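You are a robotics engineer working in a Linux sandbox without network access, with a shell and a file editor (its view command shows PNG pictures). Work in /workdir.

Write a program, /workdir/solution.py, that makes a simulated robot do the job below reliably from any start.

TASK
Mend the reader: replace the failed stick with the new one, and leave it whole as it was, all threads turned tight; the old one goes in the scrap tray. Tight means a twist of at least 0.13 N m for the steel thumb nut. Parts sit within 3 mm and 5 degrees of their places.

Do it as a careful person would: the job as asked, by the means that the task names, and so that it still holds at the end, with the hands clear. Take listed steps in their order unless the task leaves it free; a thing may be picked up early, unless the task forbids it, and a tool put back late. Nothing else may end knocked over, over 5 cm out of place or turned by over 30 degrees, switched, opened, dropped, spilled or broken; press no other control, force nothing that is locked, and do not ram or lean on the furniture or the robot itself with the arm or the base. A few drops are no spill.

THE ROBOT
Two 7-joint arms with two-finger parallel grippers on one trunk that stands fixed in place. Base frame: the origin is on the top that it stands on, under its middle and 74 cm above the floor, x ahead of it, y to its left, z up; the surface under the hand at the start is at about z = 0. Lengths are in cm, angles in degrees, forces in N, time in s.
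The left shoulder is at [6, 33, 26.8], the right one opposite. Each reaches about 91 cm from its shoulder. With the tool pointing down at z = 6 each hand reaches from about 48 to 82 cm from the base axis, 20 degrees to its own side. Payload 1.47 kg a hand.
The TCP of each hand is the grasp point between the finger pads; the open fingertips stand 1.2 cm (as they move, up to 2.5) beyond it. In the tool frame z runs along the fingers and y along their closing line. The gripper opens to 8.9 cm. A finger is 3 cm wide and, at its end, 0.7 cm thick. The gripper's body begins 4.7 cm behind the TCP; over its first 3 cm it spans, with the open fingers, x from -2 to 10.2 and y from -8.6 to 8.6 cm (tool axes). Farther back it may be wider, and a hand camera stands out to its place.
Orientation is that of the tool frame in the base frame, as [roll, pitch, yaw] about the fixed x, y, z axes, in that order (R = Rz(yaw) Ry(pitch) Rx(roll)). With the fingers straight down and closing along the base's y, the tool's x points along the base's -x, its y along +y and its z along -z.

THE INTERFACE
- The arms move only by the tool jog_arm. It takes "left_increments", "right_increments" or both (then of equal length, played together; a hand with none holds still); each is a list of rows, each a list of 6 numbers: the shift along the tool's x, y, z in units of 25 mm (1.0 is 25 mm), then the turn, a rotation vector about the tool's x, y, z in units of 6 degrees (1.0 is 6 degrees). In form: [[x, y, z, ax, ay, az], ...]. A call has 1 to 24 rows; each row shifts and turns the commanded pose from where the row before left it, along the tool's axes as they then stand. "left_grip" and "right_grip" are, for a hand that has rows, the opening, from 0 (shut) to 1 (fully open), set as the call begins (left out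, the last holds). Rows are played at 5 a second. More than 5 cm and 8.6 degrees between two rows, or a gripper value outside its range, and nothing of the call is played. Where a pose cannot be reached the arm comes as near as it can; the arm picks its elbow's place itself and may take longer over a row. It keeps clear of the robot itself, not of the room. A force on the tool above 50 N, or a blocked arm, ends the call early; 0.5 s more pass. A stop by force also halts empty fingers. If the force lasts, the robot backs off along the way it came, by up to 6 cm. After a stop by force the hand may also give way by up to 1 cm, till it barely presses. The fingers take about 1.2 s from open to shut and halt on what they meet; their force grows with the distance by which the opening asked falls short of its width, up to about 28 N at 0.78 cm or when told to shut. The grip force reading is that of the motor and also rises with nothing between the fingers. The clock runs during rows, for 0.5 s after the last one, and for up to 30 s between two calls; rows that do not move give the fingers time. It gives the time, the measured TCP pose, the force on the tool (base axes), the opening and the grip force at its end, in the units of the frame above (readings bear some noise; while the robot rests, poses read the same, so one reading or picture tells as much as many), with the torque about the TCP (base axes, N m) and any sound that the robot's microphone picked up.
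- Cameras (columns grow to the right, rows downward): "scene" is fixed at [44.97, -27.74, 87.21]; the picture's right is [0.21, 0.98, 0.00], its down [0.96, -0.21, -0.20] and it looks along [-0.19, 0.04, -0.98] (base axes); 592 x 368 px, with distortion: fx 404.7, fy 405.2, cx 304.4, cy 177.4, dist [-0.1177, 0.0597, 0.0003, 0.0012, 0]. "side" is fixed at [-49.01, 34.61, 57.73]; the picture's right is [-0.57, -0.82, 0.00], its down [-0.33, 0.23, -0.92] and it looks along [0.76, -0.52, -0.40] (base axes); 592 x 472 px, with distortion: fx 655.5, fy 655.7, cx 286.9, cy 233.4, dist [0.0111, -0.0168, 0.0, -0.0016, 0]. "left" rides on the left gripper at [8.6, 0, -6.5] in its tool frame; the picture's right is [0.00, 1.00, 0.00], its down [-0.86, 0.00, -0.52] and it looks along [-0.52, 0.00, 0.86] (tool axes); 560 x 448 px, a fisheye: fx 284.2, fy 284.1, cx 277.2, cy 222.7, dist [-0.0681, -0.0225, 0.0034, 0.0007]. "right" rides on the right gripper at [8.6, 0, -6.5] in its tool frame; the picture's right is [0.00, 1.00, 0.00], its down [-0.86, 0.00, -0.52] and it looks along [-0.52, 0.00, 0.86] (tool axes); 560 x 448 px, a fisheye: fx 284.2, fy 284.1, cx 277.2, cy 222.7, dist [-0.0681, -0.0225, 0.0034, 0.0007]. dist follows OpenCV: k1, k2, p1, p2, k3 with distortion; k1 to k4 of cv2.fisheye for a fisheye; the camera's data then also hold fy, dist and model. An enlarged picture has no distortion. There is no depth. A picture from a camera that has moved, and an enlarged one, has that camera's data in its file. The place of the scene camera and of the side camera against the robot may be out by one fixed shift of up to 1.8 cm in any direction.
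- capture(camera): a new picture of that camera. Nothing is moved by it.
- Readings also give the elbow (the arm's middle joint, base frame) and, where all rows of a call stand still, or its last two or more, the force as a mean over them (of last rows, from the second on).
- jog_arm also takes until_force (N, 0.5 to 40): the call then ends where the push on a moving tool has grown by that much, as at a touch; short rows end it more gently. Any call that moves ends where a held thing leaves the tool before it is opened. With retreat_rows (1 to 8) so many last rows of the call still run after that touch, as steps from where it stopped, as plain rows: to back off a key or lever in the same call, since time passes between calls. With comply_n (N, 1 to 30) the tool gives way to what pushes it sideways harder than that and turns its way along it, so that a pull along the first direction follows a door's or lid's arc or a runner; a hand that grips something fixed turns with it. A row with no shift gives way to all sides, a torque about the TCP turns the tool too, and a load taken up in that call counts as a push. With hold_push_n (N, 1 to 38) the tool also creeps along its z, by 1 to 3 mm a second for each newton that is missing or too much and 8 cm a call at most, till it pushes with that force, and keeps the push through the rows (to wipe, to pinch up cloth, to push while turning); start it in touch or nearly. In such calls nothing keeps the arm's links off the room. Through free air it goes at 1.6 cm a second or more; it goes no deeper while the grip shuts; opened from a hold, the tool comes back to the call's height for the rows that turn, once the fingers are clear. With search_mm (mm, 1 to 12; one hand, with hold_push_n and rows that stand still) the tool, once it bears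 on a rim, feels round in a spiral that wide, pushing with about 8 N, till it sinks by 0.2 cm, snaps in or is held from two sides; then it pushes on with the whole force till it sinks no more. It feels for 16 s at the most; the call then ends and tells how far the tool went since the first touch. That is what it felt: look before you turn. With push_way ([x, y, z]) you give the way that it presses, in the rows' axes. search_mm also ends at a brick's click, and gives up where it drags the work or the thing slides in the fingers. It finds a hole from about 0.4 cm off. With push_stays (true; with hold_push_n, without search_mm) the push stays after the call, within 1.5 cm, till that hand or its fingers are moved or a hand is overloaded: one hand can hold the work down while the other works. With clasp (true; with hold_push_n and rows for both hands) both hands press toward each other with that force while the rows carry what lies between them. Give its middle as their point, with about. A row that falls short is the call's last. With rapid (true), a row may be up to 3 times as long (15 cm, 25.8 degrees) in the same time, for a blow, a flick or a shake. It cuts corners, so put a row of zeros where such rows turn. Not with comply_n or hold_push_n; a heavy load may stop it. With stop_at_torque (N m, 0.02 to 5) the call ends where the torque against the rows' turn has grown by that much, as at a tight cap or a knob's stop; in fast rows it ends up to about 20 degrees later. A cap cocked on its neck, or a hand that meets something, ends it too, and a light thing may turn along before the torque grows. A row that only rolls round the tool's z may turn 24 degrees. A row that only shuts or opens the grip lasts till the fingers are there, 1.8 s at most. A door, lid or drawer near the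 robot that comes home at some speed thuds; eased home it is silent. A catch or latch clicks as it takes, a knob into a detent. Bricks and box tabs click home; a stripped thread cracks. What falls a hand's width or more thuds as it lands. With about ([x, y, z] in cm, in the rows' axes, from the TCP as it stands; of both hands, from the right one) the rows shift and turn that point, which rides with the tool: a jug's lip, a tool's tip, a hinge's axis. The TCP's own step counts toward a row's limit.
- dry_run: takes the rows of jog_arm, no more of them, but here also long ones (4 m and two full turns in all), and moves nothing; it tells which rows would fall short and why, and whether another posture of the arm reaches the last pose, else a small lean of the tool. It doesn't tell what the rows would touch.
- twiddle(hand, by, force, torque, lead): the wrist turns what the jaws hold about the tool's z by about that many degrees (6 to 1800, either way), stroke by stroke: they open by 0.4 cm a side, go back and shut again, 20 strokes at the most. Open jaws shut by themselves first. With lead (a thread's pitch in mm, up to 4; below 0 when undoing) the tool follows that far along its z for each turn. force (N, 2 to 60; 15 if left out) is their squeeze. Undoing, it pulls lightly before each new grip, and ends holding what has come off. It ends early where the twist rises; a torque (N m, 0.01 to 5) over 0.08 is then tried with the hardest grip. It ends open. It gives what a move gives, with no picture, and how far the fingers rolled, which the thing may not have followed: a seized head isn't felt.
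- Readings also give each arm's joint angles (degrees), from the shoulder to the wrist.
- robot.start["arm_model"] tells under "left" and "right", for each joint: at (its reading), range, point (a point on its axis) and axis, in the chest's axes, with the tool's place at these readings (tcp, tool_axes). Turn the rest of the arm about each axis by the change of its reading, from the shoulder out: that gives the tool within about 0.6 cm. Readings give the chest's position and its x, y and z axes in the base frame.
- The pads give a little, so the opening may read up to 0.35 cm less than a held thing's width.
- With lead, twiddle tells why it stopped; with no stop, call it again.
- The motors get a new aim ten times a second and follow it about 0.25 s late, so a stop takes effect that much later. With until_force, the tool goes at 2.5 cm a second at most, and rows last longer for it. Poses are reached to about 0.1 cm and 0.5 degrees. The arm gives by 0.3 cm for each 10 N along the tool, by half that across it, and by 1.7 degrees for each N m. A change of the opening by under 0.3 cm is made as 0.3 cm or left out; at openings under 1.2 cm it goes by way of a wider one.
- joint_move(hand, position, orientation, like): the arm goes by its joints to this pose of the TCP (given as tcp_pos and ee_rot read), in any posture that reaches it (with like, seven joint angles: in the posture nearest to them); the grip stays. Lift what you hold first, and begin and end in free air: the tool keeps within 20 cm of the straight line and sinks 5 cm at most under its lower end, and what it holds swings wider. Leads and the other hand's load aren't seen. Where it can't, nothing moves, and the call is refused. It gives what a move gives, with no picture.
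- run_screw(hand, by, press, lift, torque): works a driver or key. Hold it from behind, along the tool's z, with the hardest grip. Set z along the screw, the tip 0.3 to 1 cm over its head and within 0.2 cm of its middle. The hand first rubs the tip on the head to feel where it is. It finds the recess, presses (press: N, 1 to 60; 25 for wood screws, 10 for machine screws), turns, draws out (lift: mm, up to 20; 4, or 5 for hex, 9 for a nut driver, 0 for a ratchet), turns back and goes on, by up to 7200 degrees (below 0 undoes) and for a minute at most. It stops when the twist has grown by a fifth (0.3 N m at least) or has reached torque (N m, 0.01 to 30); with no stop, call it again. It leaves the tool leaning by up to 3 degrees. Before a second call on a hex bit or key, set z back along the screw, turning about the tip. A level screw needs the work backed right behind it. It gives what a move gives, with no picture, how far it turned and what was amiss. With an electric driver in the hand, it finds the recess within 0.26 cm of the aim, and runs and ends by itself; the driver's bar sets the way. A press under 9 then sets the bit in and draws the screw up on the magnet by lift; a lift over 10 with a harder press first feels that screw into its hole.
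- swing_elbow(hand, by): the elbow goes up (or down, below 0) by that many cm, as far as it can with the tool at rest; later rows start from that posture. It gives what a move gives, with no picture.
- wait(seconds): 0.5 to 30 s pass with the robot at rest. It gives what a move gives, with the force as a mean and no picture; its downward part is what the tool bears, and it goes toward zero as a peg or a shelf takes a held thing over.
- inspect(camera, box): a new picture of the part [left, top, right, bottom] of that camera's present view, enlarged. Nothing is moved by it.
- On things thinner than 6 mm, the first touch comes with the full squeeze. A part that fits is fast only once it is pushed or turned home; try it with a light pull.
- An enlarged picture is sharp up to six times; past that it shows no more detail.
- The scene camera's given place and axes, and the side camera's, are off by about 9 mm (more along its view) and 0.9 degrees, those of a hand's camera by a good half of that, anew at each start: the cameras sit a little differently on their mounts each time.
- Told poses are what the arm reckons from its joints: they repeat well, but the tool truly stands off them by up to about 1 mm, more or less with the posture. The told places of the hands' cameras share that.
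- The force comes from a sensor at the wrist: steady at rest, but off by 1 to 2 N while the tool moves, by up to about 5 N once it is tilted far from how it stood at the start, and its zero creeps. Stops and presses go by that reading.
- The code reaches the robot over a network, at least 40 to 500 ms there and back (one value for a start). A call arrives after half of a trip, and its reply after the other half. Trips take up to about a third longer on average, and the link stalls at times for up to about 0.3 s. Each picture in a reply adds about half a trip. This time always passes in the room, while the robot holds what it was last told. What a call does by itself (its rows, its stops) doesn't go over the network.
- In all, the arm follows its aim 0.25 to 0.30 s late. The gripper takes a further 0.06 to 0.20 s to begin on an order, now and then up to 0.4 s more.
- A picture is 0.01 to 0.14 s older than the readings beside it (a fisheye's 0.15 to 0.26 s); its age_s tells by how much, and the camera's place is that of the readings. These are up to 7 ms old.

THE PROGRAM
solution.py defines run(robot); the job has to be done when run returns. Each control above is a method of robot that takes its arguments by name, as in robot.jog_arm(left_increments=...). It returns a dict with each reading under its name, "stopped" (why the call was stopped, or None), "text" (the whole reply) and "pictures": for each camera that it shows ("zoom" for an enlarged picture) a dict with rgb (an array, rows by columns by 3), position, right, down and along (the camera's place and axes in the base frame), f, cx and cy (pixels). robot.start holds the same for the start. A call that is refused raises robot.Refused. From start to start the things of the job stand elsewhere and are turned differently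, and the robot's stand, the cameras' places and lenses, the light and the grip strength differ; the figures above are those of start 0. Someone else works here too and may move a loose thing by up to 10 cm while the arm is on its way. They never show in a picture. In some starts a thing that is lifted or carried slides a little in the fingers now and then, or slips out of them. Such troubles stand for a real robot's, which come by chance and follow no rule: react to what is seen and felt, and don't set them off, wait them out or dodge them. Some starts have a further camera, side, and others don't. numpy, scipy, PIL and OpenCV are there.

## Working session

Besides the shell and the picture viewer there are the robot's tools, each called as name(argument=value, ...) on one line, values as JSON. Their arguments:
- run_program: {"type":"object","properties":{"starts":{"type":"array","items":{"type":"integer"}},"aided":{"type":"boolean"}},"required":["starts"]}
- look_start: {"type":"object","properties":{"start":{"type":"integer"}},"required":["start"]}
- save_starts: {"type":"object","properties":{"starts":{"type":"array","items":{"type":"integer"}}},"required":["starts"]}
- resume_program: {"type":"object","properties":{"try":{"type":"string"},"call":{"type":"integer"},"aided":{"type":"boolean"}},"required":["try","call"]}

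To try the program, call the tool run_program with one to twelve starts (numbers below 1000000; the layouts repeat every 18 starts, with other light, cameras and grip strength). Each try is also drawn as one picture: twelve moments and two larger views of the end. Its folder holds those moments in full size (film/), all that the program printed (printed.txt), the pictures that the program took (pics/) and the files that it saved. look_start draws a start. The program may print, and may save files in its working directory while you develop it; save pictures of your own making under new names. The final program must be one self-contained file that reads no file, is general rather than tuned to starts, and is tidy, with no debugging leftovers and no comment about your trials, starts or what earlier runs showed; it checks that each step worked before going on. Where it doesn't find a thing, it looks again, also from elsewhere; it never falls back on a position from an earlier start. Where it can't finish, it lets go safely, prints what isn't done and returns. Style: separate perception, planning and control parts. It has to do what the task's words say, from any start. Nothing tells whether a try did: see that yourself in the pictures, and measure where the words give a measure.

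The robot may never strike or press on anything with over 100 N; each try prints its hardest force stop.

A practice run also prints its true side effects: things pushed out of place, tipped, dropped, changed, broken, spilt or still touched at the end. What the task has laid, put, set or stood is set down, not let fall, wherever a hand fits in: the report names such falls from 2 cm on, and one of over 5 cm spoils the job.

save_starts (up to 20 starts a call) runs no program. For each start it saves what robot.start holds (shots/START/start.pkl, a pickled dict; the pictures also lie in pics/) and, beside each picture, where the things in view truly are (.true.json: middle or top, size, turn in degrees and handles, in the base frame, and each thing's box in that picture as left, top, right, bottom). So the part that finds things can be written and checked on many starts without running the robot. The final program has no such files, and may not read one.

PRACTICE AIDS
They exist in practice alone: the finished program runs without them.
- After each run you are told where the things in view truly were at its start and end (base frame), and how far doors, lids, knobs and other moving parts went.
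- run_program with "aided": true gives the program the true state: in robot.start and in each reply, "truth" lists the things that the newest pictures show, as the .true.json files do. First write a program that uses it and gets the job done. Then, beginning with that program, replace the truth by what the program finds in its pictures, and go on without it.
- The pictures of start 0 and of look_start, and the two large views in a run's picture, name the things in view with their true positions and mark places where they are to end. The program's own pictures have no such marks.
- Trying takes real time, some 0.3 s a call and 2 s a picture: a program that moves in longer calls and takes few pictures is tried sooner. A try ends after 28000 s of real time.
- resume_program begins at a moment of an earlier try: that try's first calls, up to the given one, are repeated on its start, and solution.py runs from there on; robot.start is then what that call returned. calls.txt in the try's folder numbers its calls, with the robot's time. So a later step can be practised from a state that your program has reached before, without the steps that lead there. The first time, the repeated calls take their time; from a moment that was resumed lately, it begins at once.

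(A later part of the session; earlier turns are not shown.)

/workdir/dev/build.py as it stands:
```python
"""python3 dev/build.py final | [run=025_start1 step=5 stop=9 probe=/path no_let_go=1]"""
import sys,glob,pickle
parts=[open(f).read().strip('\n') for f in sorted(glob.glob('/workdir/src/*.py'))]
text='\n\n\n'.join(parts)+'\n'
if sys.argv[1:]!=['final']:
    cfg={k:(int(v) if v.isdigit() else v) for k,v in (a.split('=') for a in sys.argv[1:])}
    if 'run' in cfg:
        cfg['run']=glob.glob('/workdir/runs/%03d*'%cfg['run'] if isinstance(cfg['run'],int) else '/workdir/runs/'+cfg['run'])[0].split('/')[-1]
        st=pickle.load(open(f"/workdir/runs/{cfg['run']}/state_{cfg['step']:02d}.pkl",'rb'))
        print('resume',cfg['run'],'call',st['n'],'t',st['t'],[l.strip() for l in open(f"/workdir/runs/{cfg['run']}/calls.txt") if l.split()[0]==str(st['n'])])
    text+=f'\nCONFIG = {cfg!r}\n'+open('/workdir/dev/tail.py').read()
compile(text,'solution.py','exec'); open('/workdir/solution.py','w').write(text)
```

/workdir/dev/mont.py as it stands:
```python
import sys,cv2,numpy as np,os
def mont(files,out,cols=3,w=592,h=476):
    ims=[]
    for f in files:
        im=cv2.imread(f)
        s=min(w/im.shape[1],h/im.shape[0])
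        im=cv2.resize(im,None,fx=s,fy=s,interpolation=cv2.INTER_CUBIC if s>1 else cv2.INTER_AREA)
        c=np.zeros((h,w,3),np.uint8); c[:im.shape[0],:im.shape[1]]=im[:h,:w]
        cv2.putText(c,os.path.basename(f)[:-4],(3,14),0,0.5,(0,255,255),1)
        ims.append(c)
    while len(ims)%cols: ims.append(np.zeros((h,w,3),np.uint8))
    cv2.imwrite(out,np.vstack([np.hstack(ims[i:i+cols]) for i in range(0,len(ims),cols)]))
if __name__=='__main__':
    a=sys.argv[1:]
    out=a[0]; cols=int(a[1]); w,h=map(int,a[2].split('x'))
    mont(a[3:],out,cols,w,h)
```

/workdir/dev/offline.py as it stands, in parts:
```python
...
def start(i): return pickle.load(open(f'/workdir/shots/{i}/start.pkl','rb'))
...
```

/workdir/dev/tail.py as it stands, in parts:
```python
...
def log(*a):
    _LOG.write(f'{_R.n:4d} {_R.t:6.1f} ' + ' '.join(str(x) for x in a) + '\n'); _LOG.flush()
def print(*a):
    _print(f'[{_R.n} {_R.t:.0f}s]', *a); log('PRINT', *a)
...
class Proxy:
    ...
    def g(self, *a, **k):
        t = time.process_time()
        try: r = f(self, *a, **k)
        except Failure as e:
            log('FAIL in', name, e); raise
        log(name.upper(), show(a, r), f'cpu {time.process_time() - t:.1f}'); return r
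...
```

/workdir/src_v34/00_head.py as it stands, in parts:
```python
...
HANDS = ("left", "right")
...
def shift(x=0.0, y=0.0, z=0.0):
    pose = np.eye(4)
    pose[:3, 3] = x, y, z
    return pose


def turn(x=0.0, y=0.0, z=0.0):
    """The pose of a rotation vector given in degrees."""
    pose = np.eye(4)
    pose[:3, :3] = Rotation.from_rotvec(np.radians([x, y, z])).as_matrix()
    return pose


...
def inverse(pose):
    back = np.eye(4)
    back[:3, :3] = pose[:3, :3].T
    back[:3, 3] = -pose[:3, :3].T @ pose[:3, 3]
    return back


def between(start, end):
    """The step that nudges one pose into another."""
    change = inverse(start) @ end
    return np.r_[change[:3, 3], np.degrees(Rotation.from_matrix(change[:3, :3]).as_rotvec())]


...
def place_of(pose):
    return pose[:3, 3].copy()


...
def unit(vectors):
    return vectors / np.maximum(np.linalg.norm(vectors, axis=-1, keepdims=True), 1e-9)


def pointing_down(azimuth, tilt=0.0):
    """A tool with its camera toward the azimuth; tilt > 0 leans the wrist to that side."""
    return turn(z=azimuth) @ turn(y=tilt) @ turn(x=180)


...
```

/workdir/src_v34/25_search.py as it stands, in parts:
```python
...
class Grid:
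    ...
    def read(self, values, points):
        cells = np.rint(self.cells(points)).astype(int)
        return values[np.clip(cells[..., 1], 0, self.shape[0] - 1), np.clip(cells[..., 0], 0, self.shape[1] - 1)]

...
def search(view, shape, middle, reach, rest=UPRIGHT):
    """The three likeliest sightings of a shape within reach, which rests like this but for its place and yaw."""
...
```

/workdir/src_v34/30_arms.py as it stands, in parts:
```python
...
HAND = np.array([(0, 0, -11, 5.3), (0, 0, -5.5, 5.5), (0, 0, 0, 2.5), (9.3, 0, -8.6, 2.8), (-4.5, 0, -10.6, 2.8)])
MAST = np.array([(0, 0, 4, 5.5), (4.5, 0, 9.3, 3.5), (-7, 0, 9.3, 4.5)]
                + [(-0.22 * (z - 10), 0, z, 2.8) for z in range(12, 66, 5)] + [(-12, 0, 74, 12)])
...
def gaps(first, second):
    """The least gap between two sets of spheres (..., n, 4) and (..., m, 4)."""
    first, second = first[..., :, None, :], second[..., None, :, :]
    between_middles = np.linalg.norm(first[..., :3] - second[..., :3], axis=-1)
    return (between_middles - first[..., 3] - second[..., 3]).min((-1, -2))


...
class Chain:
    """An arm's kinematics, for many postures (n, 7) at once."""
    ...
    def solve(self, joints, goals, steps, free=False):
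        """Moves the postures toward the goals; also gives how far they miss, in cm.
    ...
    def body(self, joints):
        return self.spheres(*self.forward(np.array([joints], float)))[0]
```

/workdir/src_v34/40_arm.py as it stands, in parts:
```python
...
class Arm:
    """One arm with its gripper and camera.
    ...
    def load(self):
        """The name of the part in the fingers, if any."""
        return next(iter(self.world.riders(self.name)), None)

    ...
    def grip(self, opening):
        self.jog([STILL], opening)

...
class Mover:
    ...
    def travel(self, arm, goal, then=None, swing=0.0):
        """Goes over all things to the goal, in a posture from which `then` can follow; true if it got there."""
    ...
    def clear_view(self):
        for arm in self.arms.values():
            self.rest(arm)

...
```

run_program(starts=[0], aided=true)

```text
start 0: the program ran to its end; ended at 63 s after 54 calls; force stops 0; side effects: none; picture: runs/035_start0/film.png
truly, at the start (base frame, cm): reader base middle [30.0, -15.5, 2.0], turned -44.0 degrees; heat sink middle [30.0, -15.5, 3.1], turned -44.0 degrees; fan hood middle [30.0, -15.5, 3.8], turned -44.0 degrees; new stick middle [17.2, -32.2, 0.4], turned 3.0 degrees; steel thumb nut middle [24.2, -10.0, 3.5], turned -44.0 degrees; steel thumb nut middle [35.8, -21.1, 3.5], turned -44.0 degrees; scrap tray top [31.2, -35.6, 0.4], turned 91.0 degrees; scrap tray middle [31.2, -35.6, 1.1], turned 91.0 degrees; reader leaflet middle [58.5, -18.2, 13.3], turned -76.0 degrees; side panel middle [43.5, 16.7, 5.8], turned -90.0 degrees; red thumb nut middle [33.5, 8.2, 0.6], turned -90.0 degrees; side panel middle [47.1, 16.7, 5.8], turned -90.0 degrees; backup cell middle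 [24.5, 9.2, 2.5], turned -90.0 degrees; red thumb nut middle [33.5, 13.7, 0.6], turned -90.0 degrees; case fan middle [25.5, 15.7, 2.9], turned -90.0 degrees; side panel holder middle [45.0, 16.7, 0.8], turned -90.0 degrees
truly, at the end (base frame, cm): reader base middle [30.0, -15.5, 2.0], turned -44.0 degrees; heat sink middle [30.0, -15.5, 3.1], turned -44.0 degrees; fan hood middle [30.0, -15.5, 3.8], turned -44.0 degrees; new stick middle [17.2, -32.2, 0.4], turned 3.0 degrees; steel thumb nut middle [24.2, -10.0, 3.5], turned -44.0 degrees; steel thumb nut middle [35.8, -21.1, 3.5], turned -44.0 degrees; scrap tray top [31.2, -35.6, 0.4], turned 91.0 degrees; scrap tray middle [31.2, -35.6, 1.1], turned 91.0 degrees; reader leaflet middle [58.5, -18.2, 13.3], turned -76.0 degrees; backup cell middle [24.5, 9.2, 2.5], turned -90.0 degrees; red thumb nut middle [33.5, 8.2, 0.6], turned -90.0 degrees; red thumb nut middle [33.5, 13.7, 0.6], turned -90.0 degrees; case fan middle [25.5, 15.7, 2.9], turned -90.0 degrees
== 0 [0 0s] find the reader, the new stick and the tray
END calls 12 sim 55 real 50 cpu 2
```

```bash
cd /workdir && grep -A4 -E "DRY|travel" runs/035_start0/log.txt | cut -c1-900 | head -24; echo; grep DRY runs/035_start0/log.txt | cut -c14-260 | head -44
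```

```text
  10   37.2 travel True [ 59.6  35.1  15.4  84.   -9.9  62.1 -10.1]
  10   37.2 DRY 0 0 0 left hand would fall short: row 1, 2, 3, 4, 5, 6 (row 1: the arm would meet the other arm; short by 2.5 cm and 0.0 degrees; no clear posture reaches the last pose from here) {'stopped': None, 'left hand would fall short': 'row 1, 2, 3, 4, 5, 6 (row 1: the arm would meet the other arm; short by 2.5 cm and 0.0 degrees; no clear posture reaches the last pose from here)'} 0.4378523826599121
  10   37.2 DRY 0 0 -2.2 left hand would fall short: row 1, 2, 3, 4, 5, 6 (row 1: the arm would meet the robot's body; short by 1.9 cm and 0.0 degrees; no clear posture reaches the last pose from here) {'stopped': None, 'left hand would fall short': "row 1, 2, 3, 4, 5, 6 (row 1: the arm would meet the robot's body; short by 1.9 cm and 0.0 degrees; no clear posture reaches the last pose from here)"} 0.4650239944458008
  10   37.2 DRY 0 0 2.2 left hand would fall short: row 1, 2, 3, 4, 5, 6 (row 1: the arm would meet the other arm; short by 3.1 cm and 0.0 degrees; no clear posture reaches the last pose from here) {'stopped': None, 'left hand would fall short': 'row 1, 2, 3, 4, 5, 6 (row 1: the arm would meet the other arm; short by 3.1 cm and 0.0 degrees; no clear posture reaches the last pose from here)'} 0.49591970443725586
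  10   37.2 DRY 0 -14 0 left hand would fall short: row 1, 2, 3, 4, 5, 6 (row 1: the arm would meet the other arm; short by 2.2 cm and 3.0 degrees; no clear posture reaches the last pose from here) {'stopped': None, 'left hand would fall short': 'row 1, 2, 3, 4, 5, 6 (row 1: the arm would meet the other arm; short by 2.2 cm and 3.0 degrees; no clear posture reaches the last pose from here)'} 0.495084285736084
  10   37.2 DRY 0 -14 -2.2 left hand would fall short: row 1, 2, 3, 4, 5, 6 (row 1: the arm would meet the other arm; short by 1.4 cm and 2.0 degrees; no clear posture reaches the last pose from here) {'stopped': None, 'left hand would fall short': 'row 1, 2, 3, 4, 5, 6 (row 1: the arm would meet the other arm; short by 1.4 cm and 2.0 degrees; no clear posture reaches the last pose from here)'} 0.7010483741760254
  10   37.2 DRY 0 -14 2.2 left hand would fall short: row 1, 2, 3, 4, 5, 6 (row 1: the arm would meet the other arm; short by 2.7 cm and 3.0 degrees; no clear posture reaches the last pose from here) {'stopped': None, 'left hand would fall short': 'row 1, 2, 3, 4, 5, 6 (row 1: the arm would meet the other arm; short by 2.7 cm and 3.0 degrees; no clear posture reaches the last pose from here)'} 0.4896247386932373
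  10   37.2 DRY 0 14 0 left hand would fall short: row 1, 2, 3, 4, 5, 6 (row 1: the arm would meet the other arm; short by 3.3 cm and 4.0 degrees; no clear posture reaches the last pose from here) {'stopped': None, 'left hand would fall short': 'row 1, 2, 3, 4, 5, 6 (row 1: the arm would meet the other arm; short by 3.3 cm and 4.0 degrees; no clear posture reaches the last pose from here)'} 0.406696081161499
  10   37.2 DRY 0 14 -2.2 left hand would fall short: row 1, 2, 3, 4, 5, 6 (row 1: the arm would meet the other arm; short by 2.7 cm and 4.0 degrees; no clear posture reaches the last pose from here) {'stopped': None, 'left hand would fall short': 'row 1, 2, 3, 4, 5, 6 (row 1: the arm would meet the other arm; short by 2.7 cm and 4.0 degrees; no clear posture reaches the last pose from here)'} 0.39615559577941895
  10   37.2 DRY 0 14 2.2 left hand would fall short: row 1, 2, 3, 4, 5, 6 (row 1: the arm is stretched; short by 4.5 cm and 5.0 degrees; no clear posture reaches the last pose from here) {'stopped': None, 'left hand would fall short': 'row 1, 2, 3, 4, 5, 6 (row 1: the arm is stretched; short by 4.5 cm and 5.0 degrees; no clear posture reaches the last pose from here)'} 0.41083335876464844
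  10   37.2 DRY 0 -30 0 left hand would fall short: row 1, 2, 3, 4, 5, 6 (row 1: the arm would meet the other arm; short by 1.5 cm and 4.0 degrees; no clear posture reaches the last pose from here) {'stopped': None, 'left hand would fall short': 'row 1, 2, 3, 4, 5, 6 (row 1: the arm would meet the other arm; short by 1.5 cm and 4.0 degrees; no clear posture reaches the last pose from here)'} 0.378389835357666
  10   37.2 DRY 0 -30 -2.2 left hand would fall short: row 5, 6 (row 5: the arm would meet the robot's body; short by 1.6 cm and 0.0 degrees; no clear posture reaches the last pose from here; it does with the tool turned by [-11.0, 9.0, -5.0] degrees about the base axes) {'stopped': None, 'left hand would fall short': "row 5, 6 (row 5: the arm would meet the robot's body; short by 1.6 cm and 0.0 degrees; no clear posture reaches the last pose from here; it does with the tool turned by [-11.0, 9.0, -5.0] degrees about the base axes)"} 0.4035370349884033
  10   37.2 DRY 0 -30 2.2 left hand would fall short: row 1, 2, 3, 4, 5, 6 (row 1: the arm would meet the other arm; short by 2.4 cm and 6.0 degrees; no clear posture reaches the last pose from here) {'stopped': None, 'left hand would fall short': 'row 1, 2, 3, 4, 5, 6 (row 1: the arm would meet the other arm; short by 2.4 cm and 6.0 degrees; no clear posture reaches the last pose from here)'} 0.3898944854736328
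  10   37.2 DRY 0 30 0 left hand would fall short: row 1, 2, 3, 4, 5, 6 (row 1: the arm is stretched; short by 5.9 cm and 16.0 degrees; no clear posture reaches the last pose from here) {'stopped': None, 'left hand would fall short': 'row 1, 2, 3, 4, 5, 6 (row 1: the arm is stretched; short by 5.9 cm and 16.0 degrees; no clear posture reaches the last pose from here)'} 0.34247732162475586
  10   37.2 DRY 0 30 -2.2 left hand would fall short: row 1, 2, 3, 4, 5, 6 (row 1: the arm is stretched; short by 4.6 cm and 14.0 degrees; no clear posture reaches the last pose from here) {'stopped': None, 'left hand would fall short': 'row 1, 2, 3, 4, 5, 6 (row 1: the arm is stretched; short by 4.6 cm and 14.0 degrees; no clear posture reaches the last pose from here)'} 0.37238216400146484
  10   37.2 DRY 0 30 2.2 left hand would fall short: row 1, 2, 3, 4, 5, 6 (row 1: the arm is stretched; short by 7.4 cm and 17.0 degrees; no clear posture reaches the last pose from here) {'stopped': None, 'left hand would fall short': 'row 1, 2, 3, 4, 5, 6 (row 1: the arm is stretched; short by 7.4 cm and 17.0 degrees; no clear posture reaches the last pose from here)'} 0.3995487689971924
  10   37.2 DRY 0 -45 0 left hand would fall short: row 1, 2, 3, 4, 5, 6 (row 1: the arm would meet the robot's body; short by 0.4 cm and 2.0 degrees; no clear posture reaches the last pose from here) {'stopped': None, 'left hand would fall short': "row 1, 2, 3, 4, 5, 6 (row 1: the arm would meet the robot's body; short by 0.4 cm and 2.0 degrees; no clear posture reaches the last pose from here)"} 0.44974541664123535
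  10   37.2 DRY 0 -45 -2.2 every row is in reach {'stopped': None, 'every row is in reach': ''} 0.3012828826904297
  10   37.2 DRY 0 -45 2.2 left hand would fall short: row 1, 2, 3, 4, 5, 6 (row 1: the arm would meet the robot's body; short by 1.9 cm and 7.0 degrees; no clear posture reaches the last pose from here) {'stopped': None, 'left hand would fall short': "row 1, 2, 3, 4, 5, 6 (row 1: the arm would meet the robot's body; short by 1.9 cm and 7.0 degrees; no clear posture reaches the last pose from here)"} 0.46126699447631836
  10   37.2 DRY 0 45 0 left hand would fall short: row 1, 2, 3, 4, 5, 6 (row 1: the arm is stretched; short by 7.8 cm and 30.0 degrees; no clear posture reaches the last pose from here) {'stopped': None, 'left hand would fall short': 'row 1, 2, 3, 4, 5, 6 (row 1: the arm is stretched; short by 7.8 cm and 30.0 degrees; no clear posture reaches the last pose from here)'} 0.6169009208679199
  10   37.2 DRY 0 45 -2.2 left hand would fall short: row 1, 2, 3, 4, 5, 6 (row 1: the arm is stretched; short by 6.6 cm and 28.0 degrees; no clear posture reaches the last pose from here) {'stopped': None, 'left hand would fall short': 'row 1, 2, 3, 4, 5, 6 (row 1: the arm is stretched; short by 6.6 cm and 28.0 degrees; no clear posture reaches the last pose from here)'} 0.39553022384643555
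  10   37.2 DRY 0 45 2.2 left hand would fall short: row 1, 2, 3, 4, 5, 6 (row 1: the arm is stretched; short by 9.2 cm and 31.0 degrees; no clear posture reaches the last pose from here) {'stopped': None, 'left hand would fall short': 'row 1, 2, 3, 4, 5, 6 (row 1: the arm is stretched; short by 9.2 cm and 31.0 degrees; no clear posture reaches the last pose from here)'} 0.37614893913269043
  10   37.2 ROUTE ('left', array([ 26., -26.,  14.]), 'top 14.0 cost 0.6') cpu 0.1
  10   37.2 APPROACH (array([100.,   0., -29.,  98.,   0.,  81., 164.]), '0.0') cpu 0.1

RY 0 0 0 left hand would fall short: row 1, 2, 3, 4, 5, 6 (row 1: the arm would meet the other arm; short by 2.5 cm and 0.0 degrees; no clear posture reaches the last pose from here) {'stopped': None, 'left hand would fall short': 'row 1, 2, 3, 4,
RY 0 0 -2.2 left hand would fall short: row 1, 2, 3, 4, 5, 6 (row 1: the arm would meet the robot's body; short by 1.9 cm and 0.0 degrees; no clear posture reaches the last pose from here) {'stopped': None, 'left hand would fall short': "row 1, 2,
RY 0 0 2.2 left hand would fall short: row 1, 2, 3, 4, 5, 6 (row 1: the arm would meet the other arm; short by 3.1 cm and 0.0 degrees; no clear posture reaches the last pose from here) {'stopped': None, 'left hand would fall short': 'row 1, 2, 3, 
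RY 0 -14 0 left hand would fall short: row 1, 2, 3, 4, 5, 6 (row 1: the arm would meet the other arm; short by 2.2 cm and 3.0 degrees; no clear posture reaches the last pose from here) {'stopped': None, 'left hand would fall short': 'row 1, 2, 3, 
RY 0 -14 -2.2 left hand would fall short: row 1, 2, 3, 4, 5, 6 (row 1: the arm would meet the other arm; short by 1.4 cm and 2.0 degrees; no clear posture reaches the last pose from here) {'stopped': None, 'left hand would fall short': 'row 1, 2, 
RY 0 -14 2.2 left hand would fall short: row 1, 2, 3, 4, 5, 6 (row 1: the arm would meet the other arm; short by 2.7 cm and 3.0 degrees; no clear posture reaches the last pose from here) {'stopped': None, 'left hand would fall short': 'row 1, 2, 3
RY 0 14 0 left hand would fall short: row 1, 2, 3, 4, 5, 6 (row 1: the arm would meet the other arm; short by 3.3 cm and 4.0 degrees; no clear posture reaches the last pose from here) {'stopped': None, 'left hand would fall short': 'row 1, 2, 3, 4
RY 0 14 -2.2 left hand would fall short: row 1, 2, 3, 4, 5, 6 (row 1: the arm would meet the other arm; short by 2.7 cm and 4.0 degrees; no clear posture reaches the last pose from here) {'stopped': None, 'left hand would fall short': 'row 1, 2, 3
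RY 0 14 2.2 left hand would fall short: row 1, 2, 3, 4, 5, 6 (row 1: the arm is stretched; short by 4.5 cm and 5.0 degrees; no clear posture reaches the last pose from here) {'stopped': None, 'left hand would fall short': 'row 1, 2, 3, 4, 5, 6 (ro
RY 0 -30 0 left hand would fall short: row 1, 2, 3, 4, 5, 6 (row 1: the arm would meet the other arm; short by 1.5 cm and 4.0 degrees; no clear posture reaches the last pose from here) {'stopped': None, 'left hand would fall short': 'row 1, 2, 3, 
RY 0 -30 -2.2 left hand would fall short: row 5, 6 (row 5: the arm would meet the robot's body; short by 1.6 cm and 0.0 degrees; no clear posture reaches the last pose from here; it does with the tool turned by [-11.0, 9.0, -5.0] degrees about the
RY 0 -30 2.2 left hand would fall short: row 1, 2, 3, 4, 5, 6 (row 1: the arm would meet the other arm; short by 2.4 cm and 6.0 degrees; no clear posture reaches the last pose from here) {'stopped': None, 'left hand would fall short': 'row 1, 2, 3
RY 0 30 0 left hand would fall short: row 1, 2, 3, 4, 5, 6 (row 1: the arm is stretched; short by 5.9 cm and 16.0 degrees; no clear posture reaches the last pose from here) {'stopped': None, 'left hand would fall short': 'row 1, 2, 3, 4, 5, 6 (row
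RY 0 30 -2.2 left hand would fall short: row 1, 2, 3, 4, 5, 6 (row 1: the arm is stretched; short by 4.6 cm and 14.0 degrees; no clear posture reaches the last pose from here) {'stopped': None, 'left hand would fall short': 'row 1, 2, 3, 4, 5, 6 (
RY 0 30 2.2 left hand would fall short: row 1, 2, 3, 4, 5, 6 (row 1: the arm is stretched; short by 7.4 cm and 17.0 degrees; no clear posture reaches the last pose from here) {'stopped': None, 'left hand would fall short': 'row 1, 2, 3, 4, 5, 6 (r
RY 0 -45 0 left hand would fall short: row 1, 2, 3, 4, 5, 6 (row 1: the arm would meet the robot's body; short by 0.4 cm and 2.0 degrees; no clear posture reaches the last pose from here) {'stopped': None, 'left hand would fall short': "row 1, 2, 
RY 0 -45 -2.2 every row is in reach {'stopped': None, 'every row is in reach': ''} 0.3012828826904297
RY 0 -45 2.2 left hand would fall short: row 1, 2, 3, 4, 5, 6 (row 1: the arm would meet the robot's body; short by 1.9 cm and 7.0 degrees; no clear posture reaches the last pose from here) {'stopped': None, 'left hand would fall short': "row 1, 2
RY 0 45 0 left hand would fall short: row 1, 2, 3, 4, 5, 6 (row 1: the arm is stretched; short by 7.8 cm and 30.0 degrees; no clear posture reaches the last pose from here) {'stopped': None, 'left hand would fall short': 'row 1, 2, 3, 4, 5, 6 (row
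RY 0 45 -2.2 left hand would fall short: row 1, 2, 3, 4, 5, 6 (row 1: the arm is stretched; short by 6.6 cm and 28.0 degrees; no clear posture reaches the last pose from here) {'stopped': None, 'left hand would fall short': 'row 1, 2, 3, 4, 5, 6 (
RY 0 45 2.2 left hand would fall short: row 1, 2, 3, 4, 5, 6 (row 1: the arm is stretched; short by 9.2 cm and 31.0 degrees; no clear posture reaches the last pose from here) {'stopped': None, 'left hand would fall short': 'row 1, 2, 3, 4, 5, 6 (r
RY 180 0 0 left hand would fall short: row 1, 2, 3, 4, 5, 6 (row 1: the arm would meet the other arm; short by 2.5 cm and 0.0 degrees; no clear posture reaches the last pose from here) {'stopped': None, 'left hand would fall short': 'row 1, 2, 3, 
RY 180 0 -2.2 left hand would fall short: row 1, 2, 3, 4, 5, 6 (row 1: the arm would meet the robot's body; short by 2.0 cm and 0.0 degrees; no clear posture reaches the last pose from here) {'stopped': None, 'left hand would fall short': "row 1, 
RY 180 0 2.2 left hand would fall short: row 1, 2, 3, 4, 5, 6 (row 1: the arm would meet the other arm; short by 2.7 cm and 0.0 degrees; no clear posture reaches the last pose from here) {'stopped': None, 'left hand would fall short': 'row 1, 2, 3
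RY 180 -14 0 left hand would fall short: row 1, 2, 3, 4, 5, 6 (row 1: the arm would meet the other arm; short by 3.5 cm and 4.0 degrees; no clear posture reaches the last pose from here) {'stopped': None, 'left hand would fall short': 'row 1, 2, 3
RY 180 -14 -2.2 left hand would fall short: row 1, 2, 3, 4, 5, 6 (row 1: the arm would meet the other arm; short by 2.6 cm and 3.0 degrees; no clear posture reaches the last pose from here) {'stopped': None, 'left hand would fall short': 'row 1, 2
RY 180 -14 2.2 left hand would fall short: row 1, 2, 3, 4, 5, 6 (row 1: the arm is stretched; short by 4.4 cm and 5.0 degrees; no clear posture reaches the last pose from here) {'stopped': None, 'left hand would fall short': 'row 1, 2, 3, 4, 5, 6 
RY 180 14 0 left hand would fall short: row 1, 2, 3, 4, 5, 6 (row 1: the arm would meet the other arm; short by 2.2 cm and 3.0 degrees; no clear posture reaches the last pose from here) {'stopped': None, 'left hand would fall short': 'row 1, 2, 3,
RY 180 14 -2.2 left hand would fall short: row 1, 2, 3, 4, 5, 6 (row 1: the arm would meet the other arm; short by 1.4 cm and 2.0 degrees; no clear posture reaches the last pose from here) {'stopped': None, 'left hand would fall short': 'row 1, 2,
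RY 180 14 2.2 left hand would fall short: row 1, 2, 3, 4, 5, 6 (row 1: the arm would meet the other arm; short by 2.8 cm and 3.0 degrees; no clear posture reaches the last pose from here) {'stopped': None, 'left hand would fall short': 'row 1, 2, 
RY 180 -30 0 left hand would fall short: row 1, 2, 3, 4, 5, 6 (row 1: the arm is stretched; short by 5.9 cm and 14.0 degrees; no clear posture reaches the last pose from here) {'stopped': None, 'left hand would fall short': 'row 1, 2, 3, 4, 5, 6 (
RY 180 -30 -2.2 left hand would fall short: row 1, 2, 3, 4, 5, 6 (row 1: the arm is stretched; short by 4.7 cm and 13.0 degrees; no clear posture reaches the last pose from here) {'stopped': None, 'left hand would fall short': 'row 1, 2, 3, 4, 5, 
RY 180 -30 2.2 left hand would fall short: row 1, 2, 3, 4, 5, 6 (row 1: the arm is stretched; short by 7.3 cm and 17.0 degrees; no clear posture reaches the last pose from here) {'stopped': None, 'left hand would fall short': 'row 1, 2, 3, 4, 5, 6
RY 180 30 0 left hand would fall short: row 1, 2, 3, 4, 5, 6 (row 1: the arm would meet the other arm; short by 1.5 cm and 4.0 degrees; no clear posture reaches the last pose from here) {'stopped': None, 'left hand would fall short': 'row 1, 2, 3,
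RY 180 30 -2.2 left hand would fall short: row 5, 6 (row 5: the arm would meet the robot's body; short by 1.5 cm and 0.0 degrees; no clear posture reaches the last pose from here; it does with the tool turned by [-1.0, 13.0, -8.0] degrees about th
RY 180 30 2.2 left hand would fall short: row 1, 2, 3, 4, 5, 6 (row 1: the arm would meet the other arm; short by 2.5 cm and 7.0 degrees; no clear posture reaches the last pose from here) {'stopped': None, 'left hand would fall short': 'row 1, 2, 
RY 180 -45 0 left hand would fall short: row 1, 2, 3, 4, 5, 6 (row 1: the arm is stretched; short by 7.8 cm and 29.0 degrees; no clear posture reaches the last pose from here) {'stopped': None, 'left hand would fall short': 'row 1, 2, 3, 4, 5, 6 (
RY 180 -45 -2.2 left hand would fall short: row 1, 2, 3, 4, 5, 6 (row 1: the arm is stretched; short by 6.7 cm and 27.0 degrees; no clear posture reaches the last pose from here) {'stopped': None, 'left hand would fall short': 'row 1, 2, 3, 4, 5, 
RY 180 -45 2.2 left hand would fall short: row 1, 2, 3, 4, 5, 6 (row 1: the arm is stretched; short by 9.1 cm and 30.0 degrees; no clear posture reaches the last pose from here) {'stopped': None, 'left hand would fall short': 'row 1, 2, 3, 4, 5, 6
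RY 180 45 0 left hand would fall short: row 1, 2, 3, 4, 5, 6 (row 1: the arm would meet the robot's body; short by 0.4 cm and 2.0 degrees; no clear posture reaches the last pose from here) {'stopped': None, 'left hand would fall short': "row 1, 2,
RY 180 45 -2.2 every row is in reach {'stopped': None, 'every row is in reach': ''} 0.2896237373352051
RY 180 45 2.2 left hand would fall short: row 1, 2, 3, 4, 5, 6 (row 1: the arm would meet the robot's body; short by 1.9 cm and 8.0 degrees; no clear posture reaches the last pose from here) {'stopped': None, 'left hand would fall short': "row 1, 
```

```bash
cd /workdir && cat > /workdir/dev/p_dry.py <<'E'
def go(job, robot):
    job.clear_view()
    arm = job.arms['left']
    rng = np.random.default_rng(1); rec = []
    def ask(poses):
        rows, here = [], arm.pose
        for p in poses:
            rows.append((between(here, p) / Arm.ROW_UNITS).tolist()); here = p
        try: return robot.robot.dry_run(left_increments=rows)['text']
        except robot.Refused as e: return 'REFUSED ' + str(e)
    for opening, n, m in ((3.2, 55, 25), (6.2, 15, 0)):
        arm.grip(opening)
        for az in (-135, -75, -15, 45, 105):
            ok = job.travel(arm, shift(27, -16, 12) @ pointing_down(az))
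            log('travel', ok, arm.joints)
            for k in range(n + m):
                centre, b = ((6, -33), rng.uniform(10, 85)) if k < n else ((0, 0), rng.uniform(-60, 10))
                way = np.array([np.cos(np.radians(b)), np.sin(np.radians(b))])
                rot = turn(z=rng.uniform(0, 360)); rot = rot @ turn(y=rng.uniform(0, 45) * (rng.random() < .7)) @ inverse(rot) @ pointing_down(az + rng.uniform(-30, 30))
                z = rng.choice([2.7, 2.7, 5, 7.5, 12])
                poses = [shift(*(centre + way * r), z) @ rot for r in 22 - 0.65 * np.arange(24)]
                rec.append(dict(poses=poses, text=ask(poses), opening=opening, joints=arm.joints, other=job.arms['right'].joints, what='col' if k < n else 'mast'))
    pickle.dump(rec, open('dry.pkl', 'wb'))
    raise SystemExit
go(job, robot)
E
python3 dev/build.py stop=99 probe=/workdir/dev/p_dry.py probe_step=0
```

```text
(no output)
```

run_program(starts=[0])

```text
start 0: the program ran to its end; ended at 255 s after 496 calls; force stops 0; side effects: none; picture: runs/036_start0/film.png
truly, at the start (base frame, cm): reader base middle [30.0, -15.5, 2.0], turned -44.0 degrees; heat sink middle [30.0, -15.5, 3.1], turned -44.0 degrees; fan hood middle [30.0, -15.5, 3.8], turned -44.0 degrees; new stick middle [17.2, -32.2, 0.4], turned 3.0 degrees; steel thumb nut middle [24.2, -10.0, 3.5], turned -44.0 degrees; steel thumb nut middle [35.8, -21.1, 3.5], turned -44.0 degrees; scrap tray top [31.2, -35.6, 0.4], turned 91.0 degrees; scrap tray middle [31.2, -35.6, 1.1], turned 91.0 degrees; reader leaflet middle [58.5, -18.2, 13.3], turned -76.0 degrees; side panel middle [43.5, 16.7, 5.8], turned -90.0 degrees; red thumb nut middle [33.5, 8.2, 0.6], turned -90.0 degrees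; side panel middle [47.1, 16.7, 5.8], turned -90.0 degrees; backup cell middle [24.5, 9.2, 2.5], turned -90.0 degrees; red thumb nut middle [33.5, 13.7, 0.6], turned -90.0 degrees; case fan middle [25.5, 15.7, 2.9], turned -90.0 degrees; side panel holder middle [45.0, 16.7, 0.8], turned -90.0 degrees
truly, at the end (base frame, cm): reader base middle [30.0, -15.5, 2.0], turned -44.0 degrees; heat sink middle [30.0, -15.5, 3.1], turned -44.0 degrees; fan hood middle [30.0, -15.5, 3.8], turned -44.0 degrees; new stick middle [17.2, -32.2, 0.4], turned 3.0 degrees; steel thumb nut middle [24.2, -10.0, 3.5], turned -44.0 degrees; steel thumb nut middle [35.8, -21.1, 3.5], turned -44.0 degrees; scrap tray top [31.2, -35.6, 0.4], turned 91.0 degrees; scrap tray middle [31.2, -35.6, 1.1], turned 91.0 degrees; backup cell middle [24.5, 9.2, 2.5], turned -90.0 degrees; red thumb nut middle [33.5, 8.2, 0.6], turned -90.0 degrees; reader leaflet middle [58.5, -18.2, 13.3], turned -76.0 degrees; red thumb nut middle [33.5, 13.7, 0.6], turned -90.0 degrees; case fan middle [25.5, 15.7, 2.9], turned -90.0 degrees; dust filter middle [25.5, 19.1, 4.0], turned -90.0 degrees; side panel middle [43.5, 16.7, 5.8], turned -90.0 degrees; red thumb nut middle [33.5, 19.2, 0.6], turned -90.0 degrees
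== 0 [0 0s] find the reader, the new stick and the tray
END calls 21 sim 250 real 316 cpu 4
```

```bash
cd /workdir && cat > dev/t_clear.py <<'E'
exec(open('/workdir/dev/offline.py').read())
import re
rec=pickle.load(open('runs/036_start0/dry.pkl','rb')); st=pickle.load(open('runs/036_start0/start.pkl','rb'))
ch={h:Chain(st['arm_model'][h],st['chest position']) for h in HANDS}
data=[]; why=collections.Counter()
for r in rec:
    m=re.search(r'\(row (\d+): (.*?); short by ([\d.]+) cm and ([\d.]+)',r['text'])
    if not m: why[r['text'][:30]]+=1; continue
    why[m[2],r['what'],int(m[1])==1]+=1
    k=int(m[1])-1
    if 'meet' in m[2] and k>0:
        P=r['poses'][k].copy(); way=unit(place_of(r['poses'][0])-place_of(r['poses'][1])); P[:3,3]+=way*min(float(m[3]),0.65)
        data.append((P,r['opening'],r['what'],m[2],r['joints'],r['other'],float(m[3])))
if __name__=='__main__':
    print(why)
    B=ch['right'].body(rec[0]['other']); print(B[:8])
    names=['col']*3+['up%d'%i for i in range(5)]+['fore%d'%i for i in range(8)]+['wr%d'%i for i in range(4)]+['hand%d'%i for i in range(9)]
    out=collections.defaultdict(list)
    for P,op,what,reason,q,o,short in data:
        q2,miss=ch['left'].solve(np.array([q]),P[None],20); A=ch['left'].body(q2[0]); O=B if what=='col' else MAST
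        d=np.linalg.norm(A[:,None,:3]-O[None,:,:3],axis=2)-A[:,None,3]-O[None,:,3]; i,j=np.unravel_index(d.argmin(),d.shape)
        out[what,op,names[i],j].append(round(d[i,j],1))
    for k,v in sorted(out.items()): print(k,len(v),np.percentile(v,[0,10,50,90,100]))
E
python3 dev/t_clear.py
```

```text
Counter({("the arm would meet the robot's body", 'col', False): 226, ('the arm would meet the other arm', 'col', False): 93, ("the arm would meet the robot's body", 'mast', False): 88, 'every row is in reach': 33, ('the arm would meet the other arm', 'col', True): 14, ("the arm would meet the robot's body", 'col', True): 10, ('the arm is stretched', 'col', True): 4, ("the arm would meet the robot's body", 'mast', True): 3, ('the arm is stretched', 'col', False): 2, ('the arm would meet the other arm', 'mast', True): 1, ('joint 7 at its end (1 is at the shoulder)', 'col', True): 1})
[[  5.99 -32.99   2.8    6.3 ]
 [  5.99 -32.99  10.8    5.3 ]
 [  5.99 -32.99  18.8    5.6 ]
 [  5.99 -32.99  26.8    5.3 ]
 [ 10.49 -38.99  26.8    5.3 ]
 [  9.32 -39.86  36.69   5.3 ]
 [  4.59 -34.04  38.67   5.3 ]
 [  3.65 -34.74  46.59   5.  ]]
('col', 3.2, 'hand0', np.int64(2)) 10 [0.7  0.7  2.25 4.94 9.8 ]
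('col', 3.2, 'hand0', np.int64(4)) 1 [2.2 2.2 2.2 2.2 2.2]
('col', 3.2, 'hand1', np.int64(0)) 38 [0.4  1.07 2.5  3.63 4.  ]
('col', 3.2, 'hand1', np.int64(1)) 31 [ 0.6  0.7  2.2  3.4 11.1]
('col', 3.2, 'hand1', np.int64(2)) 19 [0.2  0.3  0.9  2.42 2.5 ]
('col', 3.2, 'hand2', np.int64(0)) 14 [-0.2   0.35  1.7   2.94  3.  ]
('col', 3.2, 'hand3', np.int64(0)) 1 [-0.6 -0.6 -0.6 -0.6 -0.6]
('col', 3.2, 'hand3', np.int64(1)) 33 [-0.2   0.3   0.9   1.38  2.  ]
('col', 3.2, 'hand3', np.int64(2)) 29 [-1.   -0.12  0.6   0.9   1.3 ]
('col', 3.2, 'hand3', np.int64(3)) 1 [1. 1. 1. 1. 1.]
('col', 3.2, 'hand4', np.int64(1)) 13 [-0.5  -0.18  0.6   1.34  7.  ]
('col', 3.2, 'hand4', np.int64(2)) 24 [-0.3   0.13  0.4   1.1   5.  ]
('col', 3.2, 'wr2', np.int64(2)) 1 [0.7 0.7 0.7 0.7 0.7]
('col', 3.2, 'wr2', np.int64(3)) 22 [0.3  0.8  1.55 2.28 8.7 ]
('col', 3.2, 'wr2', np.int64(4)) 7 [-0.3  -0.06  1.1   2.2   2.5 ]
('col', 3.2, 'wr2', np.int64(5)) 1 [1.7 1.7 1.7 1.7 1.7]
('col', 3.2, 'wr3', np.int64(2)) 1 [1.9 1.9 1.9 1.9 1.9]
('col', 3.2, 'wr3', np.int64(3)) 2 [1.1 1.2 1.6 2.  2.1]
('col', 3.2, 'wr3', np.int64(4)) 1 [0.8 0.8 0.8 0.8 0.8]
('col', 6.2, 'hand0', np.int64(1)) 1 [3.5 3.5 3.5 3.5 3.5]
('col', 6.2, 'hand0', np.int64(2)) 3 [3.3  3.36 3.6  5.2  5.6 ]
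('col', 6.2, 'hand1', np.int64(0)) 14 [1.4  1.58 3.8  5.62 7.8 ]
('col', 6.2, 'hand1', np.int64(1)) 6 [1.3  1.35 2.15 3.55 3.8 ]
('col', 6.2, 'hand1', np.int64(2)) 8 [0.6  1.44 2.5  3.25 3.6 ]
('col', 6.2, 'hand2', np.int64(0)) 3 [2.8  2.9  3.3  3.46 3.5 ]
('col', 6.2, 'hand3', np.int64(0)) 1 [2.2 2.2 2.2 2.2 2.2]
('col', 6.2, 'hand3', np.int64(1)) 6 [0.2  0.4  0.75 1.5  2.  ]
('col', 6.2, 'hand3', np.int64(2)) 9 [-0.2  -0.12  0.3   1.36  3.2 ]
('col', 6.2, 'hand4', np.int64(1)) 5 [0.2  0.44 1.   4.54 6.5 ]
('col', 6.2, 'hand4', np.int64(2)) 4 [-0.5  -0.47  0.4   1.34  1.4 ]
('col', 6.2, 'wr1', np.int64(3)) 1 [4.9 4.9 4.9 4.9 4.9]
('col', 6.2, 'wr2', np.int64(3)) 3 [1.3  1.36 1.6  1.68 1.7 ]
('col', 6.2, 'wr2', np.int64(4)) 6 [0.1  0.4  2.3  4.65 4.7 ]
('mast', 3.2, 'fore6', np.int64(8)) 1 [-2.3 -2.3 -2.3 -2.3 -2.3]
('mast', 3.2, 'hand0', np.int64(1)) 3 [-4.6  -4.42 -3.7  -2.66 -2.4 ]
('mast', 3.2, 'hand1', np.int64(1)) 78 [-6.1  -4.9  -3.45 -1.47  0.9 ]
('mast', 3.2, 'hand1', np.int64(4)) 1 [0.1 0.1 0.1 0.1 0.1]
('mast', 3.2, 'hand3', np.int64(1)) 1 [-3.4 -3.4 -3.4 -3.4 -3.4]
('mast', 3.2, 'hand3', np.int64(3)) 1 [-1.7 -1.7 -1.7 -1.7 -1.7]
('mast', 3.2, 'hand3', np.int64(4)) 1 [0.4 0.4 0.4 0.4 0.4]
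('mast', 3.2, 'hand3', np.int64(5)) 1 [-2.4 -2.4 -2.4 -2.4 -2.4]
('mast', 3.2, 'wr2', np.int64(7)) 1 [-1.9 -1.9 -1.9 -1.9 -1.9]
```

```bash
cd /workdir && cat > /tmp/t3.py <<'E'
__name__='x'
exec(open('/workdir/dev/t_clear.py').read())
from scipy.optimize import least_squares
D=[d for d in data if d[2]=='col' and d[6]<0.8]; print(len(D))
B=ch['right'].body(rec[0]['other'])[:8]
arms=[]
for P,op,what,reason,q,o,short in D:
    q2,miss=ch['left'].solve(np.array([q]),P[None],20); arms.append(ch['left'].body(q2[0])[16:20])
arms=np.array(arms); Ps=np.array([d[0] for d in D]); op=np.array([d[1] for d in D])
def model(hand,col):
    S=np.concatenate([np.concatenate([np.einsum('nij,pj->npi',Ps[:,:3,:3],hand[:,:3])+Ps[:,None,:3,3],np.broadcast_to(hand[None,:,3:],(len(Ps),len(hand),1))],2),arms],1)
    O=np.vstack([col,B[3:]]); return gaps(S,O[None])
def show(t,g): print(t,'3.2:',np.percentile(g[op==3.2],[2,10,50,90,98]),' 6.2:',np.percentile(g[op>4],[2,10,50,90,98]))
show('now',model(HAND,B[:3]))
H=np.array([(0,0,-11,5.3),(0,0,-5.5,3.8),(0,4.2,-6,2.7),(0,-4.2,-6,2.7),(0,1.6,0,2.0),(0,-1.6,0,2.0),(9.3,0,-8.6,2.8),(-4.5,0,-10.6,2.8)])
show('new',model(H,B[:3]))
def un(x):
    h=np.array([(0,0,x[0],x[1]),(0,x[2],x[3],x[4]),(0,-x[2],x[3],x[4]),(0,0,x[5],x[6]),(9.3,0,-8.6,x[7]),(-4.5,0,-10.6,x[8])])
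    return h,np.array([(6,-33,x[9],x[10]),(6,-33,x[11],x[12]),(6,-33,18.8,5.6)])
x0=np.array([-11,5.3,4.2,-6,2.7,-0.5,3,2.8,2.8,2.8,6.3,10.8,5.3])
r=least_squares(lambda x:np.r_[(model(*un(x))-1)[op==3.2],0.3*(x-x0)],x0,loss='soft_l1',f_scale=.3); print(r.x); show('fit',model(*un(r.x)))
H=np.array([(0,0,-11,5.0),(0,3.6,-6,3.4),(0,-3.6,-6,3.4),(0,0,-1,3.7),(9.3,0,-8.6,2.6),(-4.5,0,-10.6,2.3)])
show('round',model(H,B[:3]))
E
python3 /tmp/t3.py
```

```text
237
now 3.2: [-0.24  0.25  1.07  2.98  7.21]  6.2: [-0.19  0.15  1.83  4.45  6.58]
new 3.2: [-0.24  0.26  1.06  2.32  6.86]  6.2: [-0.19  0.15  1.75  3.55  6.57]
[-8.44  5.62  5.72 -4.66  1.46  0.66  2.78  2.34  2.09  6.23  6.56 10.5   5.71]
fit 3.2: [-0.11  0.28  1.03  1.78  6.05]  6.2: [0.22 0.53 1.4  2.54 6.21]
round 3.2: [-0.4   0.32  1.1   2.25  6.87]  6.2: [0.02 0.33 1.74 3.41 7.04]
```

```bash
cd /workdir && python3 dev/mont.py dev/m.png 2 640x512 runs/034_start51/o_0636.jpg runs/034_start51/o_0638.jpg runs/034_start51/o_0664.jpg runs/034_start51/o_0705.jpg; grep -h "REFIT .* on \(left\|right\)" runs/03[34]_*/log.txt | awk '{print}' | sed -e 's/  */ /g; s/\[ /[/g' | python3 -c "
import sys,re,numpy as np
rows=[]
for l in sys.stdin:
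    m=re.search(r'REFIT (.*) on \w+ (\w+) rating ([\d.]+) moved \[(.*?)\] (.*)',l)
    v=np.array(m[4].split(),float); rows.append((m[1],m[2],float(m[3]),v,m[5]))
print(len(rows))
for r in rows:
    if r[1]=='False' or r[2]<0.65 or np.abs(r[3][:3]).max()>0.15 or np.abs(r[3][3:]).max()>2.5: print(*r)
"
```

```text
194
plug True 0.91 [ 0.11  0.01 -0.09 -0.01  3.54 -0.  ] ERR [-0.04 0.1 -0.1 ] yaw -0.7 tilt 1
plug True 0.86 [-0.11 -0.01 -0.17  0.01 -2.79 -0.  ] ERR [-0.06 0.09 -0.14] yaw -32.3 tilt 0
plug True 0.82 [-0.08 -0.    0.21  0.   -0.7   0.  ] ERR [-0.11 0.14 -0.09] yaw -35.4 tilt 2
plug True 0.93 [-0.05  0.    0.04 -0.    3.07 -0.  ] ERR [-0.02 0.05 0.02] yaw 0.3 tilt 1
plug True 0.95 [-0.01  0.01  0.06 -0.01  3.16 -0.  ] ERR [-0.12 -0.04 0.05] yaw -0.4 tilt 2
plug True 0.94 [-0.13 -0.01 -0.16  0.01  2.5  -0.  ] ERR [-0.07 0.19 -0.13] yaw 30.5 tilt 0
plug True 0.86 [ 0.24  0.01 -0.17 -0.01  3.69 -0.  ] ERR [0.01 -0.38 -0.21] yaw 0.1 tilt 6
plug True 0.92 [ 0.12 -0.   -0.13  0.   -3.7  -0.  ] ERR [-0.12 0.11 -0.17] yaw -84.6 tilt 88
plug True 0.94 [ 0.18 -0.   -0.13  0.   -4.66 -0.  ] ERR [0.01 -0.14 -0.2 ] yaw -79.7 tilt 87
plug True 0.94 [ 0.3  -0.   -0.17  0.01 -1.02 -0.  ] ERR [0.02 -0.12 -0.18] yaw -87.3 tilt 91
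plug True 0.88 [ 0.06  0.01 -0.07 -0.01  3.92 -0.  ] ERR [-0.06 0.07 -0.07] yaw -0.4 tilt 2
plug True 0.93 [-0.17 -0.01 -0.14  0.01  2.12 -0.  ] ERR [-0.04 0.17 -0.15] yaw -30.1 tilt 0
second nut True 0.98 [-0.16 -0.   -0.15  0.02 -0.32 -0.  ] ERR [0.11 -0.03 -0.2 ] yaw 86.5 tilt 0
plug True 0.77 [-0.02  0.   -0.05 -0.    2.6  -0.  ] ERR [0.1 -0.06 -0.03] yaw 20.3 tilt 0
plug True 0.85 [-0.01  0.01 -0.03 -0.02  5.15 -0.  ] ERR [-0.08 -0.1 -0.01] yaw -0.2 tilt 5
plug True 0.89 [-0.07 -0.01 -0.03 -0.    3.66 -0.  ] ERR [-0.01 -0.11 0.04] yaw -1.1 tilt 4
old stick True 0.9 [-0.01  0.01 -0.16  0.   -0.21 -0.05] ERR [0.03 -0.08 0.09] yaw 0.0 tilt 90
plug True 0.83 [-0.02  0.   -0.06 -0.02  4.57 -0.  ] ERR [0.01 0.1 0.03] yaw -18.0 tilt 5
old stick True 0.89 [-0.02  0.   -0.26  0.   -2.43  0.  ] ERR [0.11 0.05 0.12] yaw -0.1 tilt 91
first nut False 0.38 [-0.01  0.   -0.01  0.    0.07 -0.  ] ERR [0.04 -0.01 -0. ] yaw 66.2 tilt 90
first nut False 0.46 [ 0.09 -0.   -0.18  0.    4.93 -0.  ] ERR [0.19 0.08 0.15] yaw -89.0 tilt 90
first nut False 0.42 [ 0.    0.   -0.05 -0.    1.03 -0.  ] ERR [-0.01 -0.01 0.03] yaw 80.8 tilt 90
first nut False 0.42 [-0.03 -0.   -0.05  0.    2.56 -0.  ] ERR [-0.01 -0. 0.01] yaw 86.0 tilt 90
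plug True 0.74 [-0.03  0.   -0.02 -0.03  5.98 -0.  ] ERR [-0.1 0.1 -0.02] yaw -0.1 tilt 7
plug True 0.8 [-0.05  0.   -0.08  0.01  6.72  0.  ] ERR [-0.1 0.01 -0.02] yaw -0.0 tilt 7
plug True 0.87 [ 0.02  0.01 -0.03  0.02  3.63  0.  ] ERR [0.01 -0.01 0.01] yaw -0.5 tilt 4
first nut True 0.98 [-0.11  0.01 -0.07 -0.03 -2.76  0.  ] ERR [0.04 -0.08 -0.04] yaw 71.6 tilt 2
heat sink True 0.91 [ 0.18 -0.01 -0.01 -0.02 -2.69 -0.24] ERR [-0.02 0.01 -0.03] yaw 0.2 tilt 2
plug True 0.89 [ 0.02 -0.01 -0.05 -0.    4.09 -0.  ] ERR [-0.06 0.08 -0.02] yaw -0.5 tilt 5
heat sink False 0.25 [ 0.35  0.   -0.3   0.    2.61 -0.02] ERR [0.98 0.6 1.28] yaw 8.2 tilt 31
heat sink False 0.29 [ 0.25 -0.   -0.6   0.    0.14  0.  ] ERR [0.9 0.5 0.98] yaw 8.3 tilt 31
heat sink False 0.29 [ 0.23 -0.01  0.1  -0.01  2.   -0.05] ERR [0.51 1.07 1.94] yaw -9.1 tilt 30
heat sink False 0.23 [ 0.28 -0.    0.25 -0.    3.49 -0.02] ERR [0.56 1.12 2.1 ] yaw -9.1 tilt 30
heat sink False 0.18 [-0.32  0.    0.06 -0.   -5.14  0.03] ERR [0.97 0.99 1.31] yaw 4.3 tilt 7
heat sink False 0.32 [-1.04  0.01  1.09  0.    0.35  0.06] ERR [0.6 0.48 2.34] yaw 4.3 tilt 7
plug True 0.8 [-0.06  0.02  0.   -0.01  5.86 -0.  ] ERR [0.02 0.08 0.07] yaw 0.2 tilt 6
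old stick True 0.88 [ 0.21  0.02 -0.29 -0.05 -1.03  0.15] ERR [-0.17 0.14 -0.22] yaw 0.1 tilt 90
plug True 0.93 [ 0.16 -0.02  0.15  0.02  0.18  0.  ] ERR [0.07 -0.09 0.25] yaw 60.7 tilt 0
```

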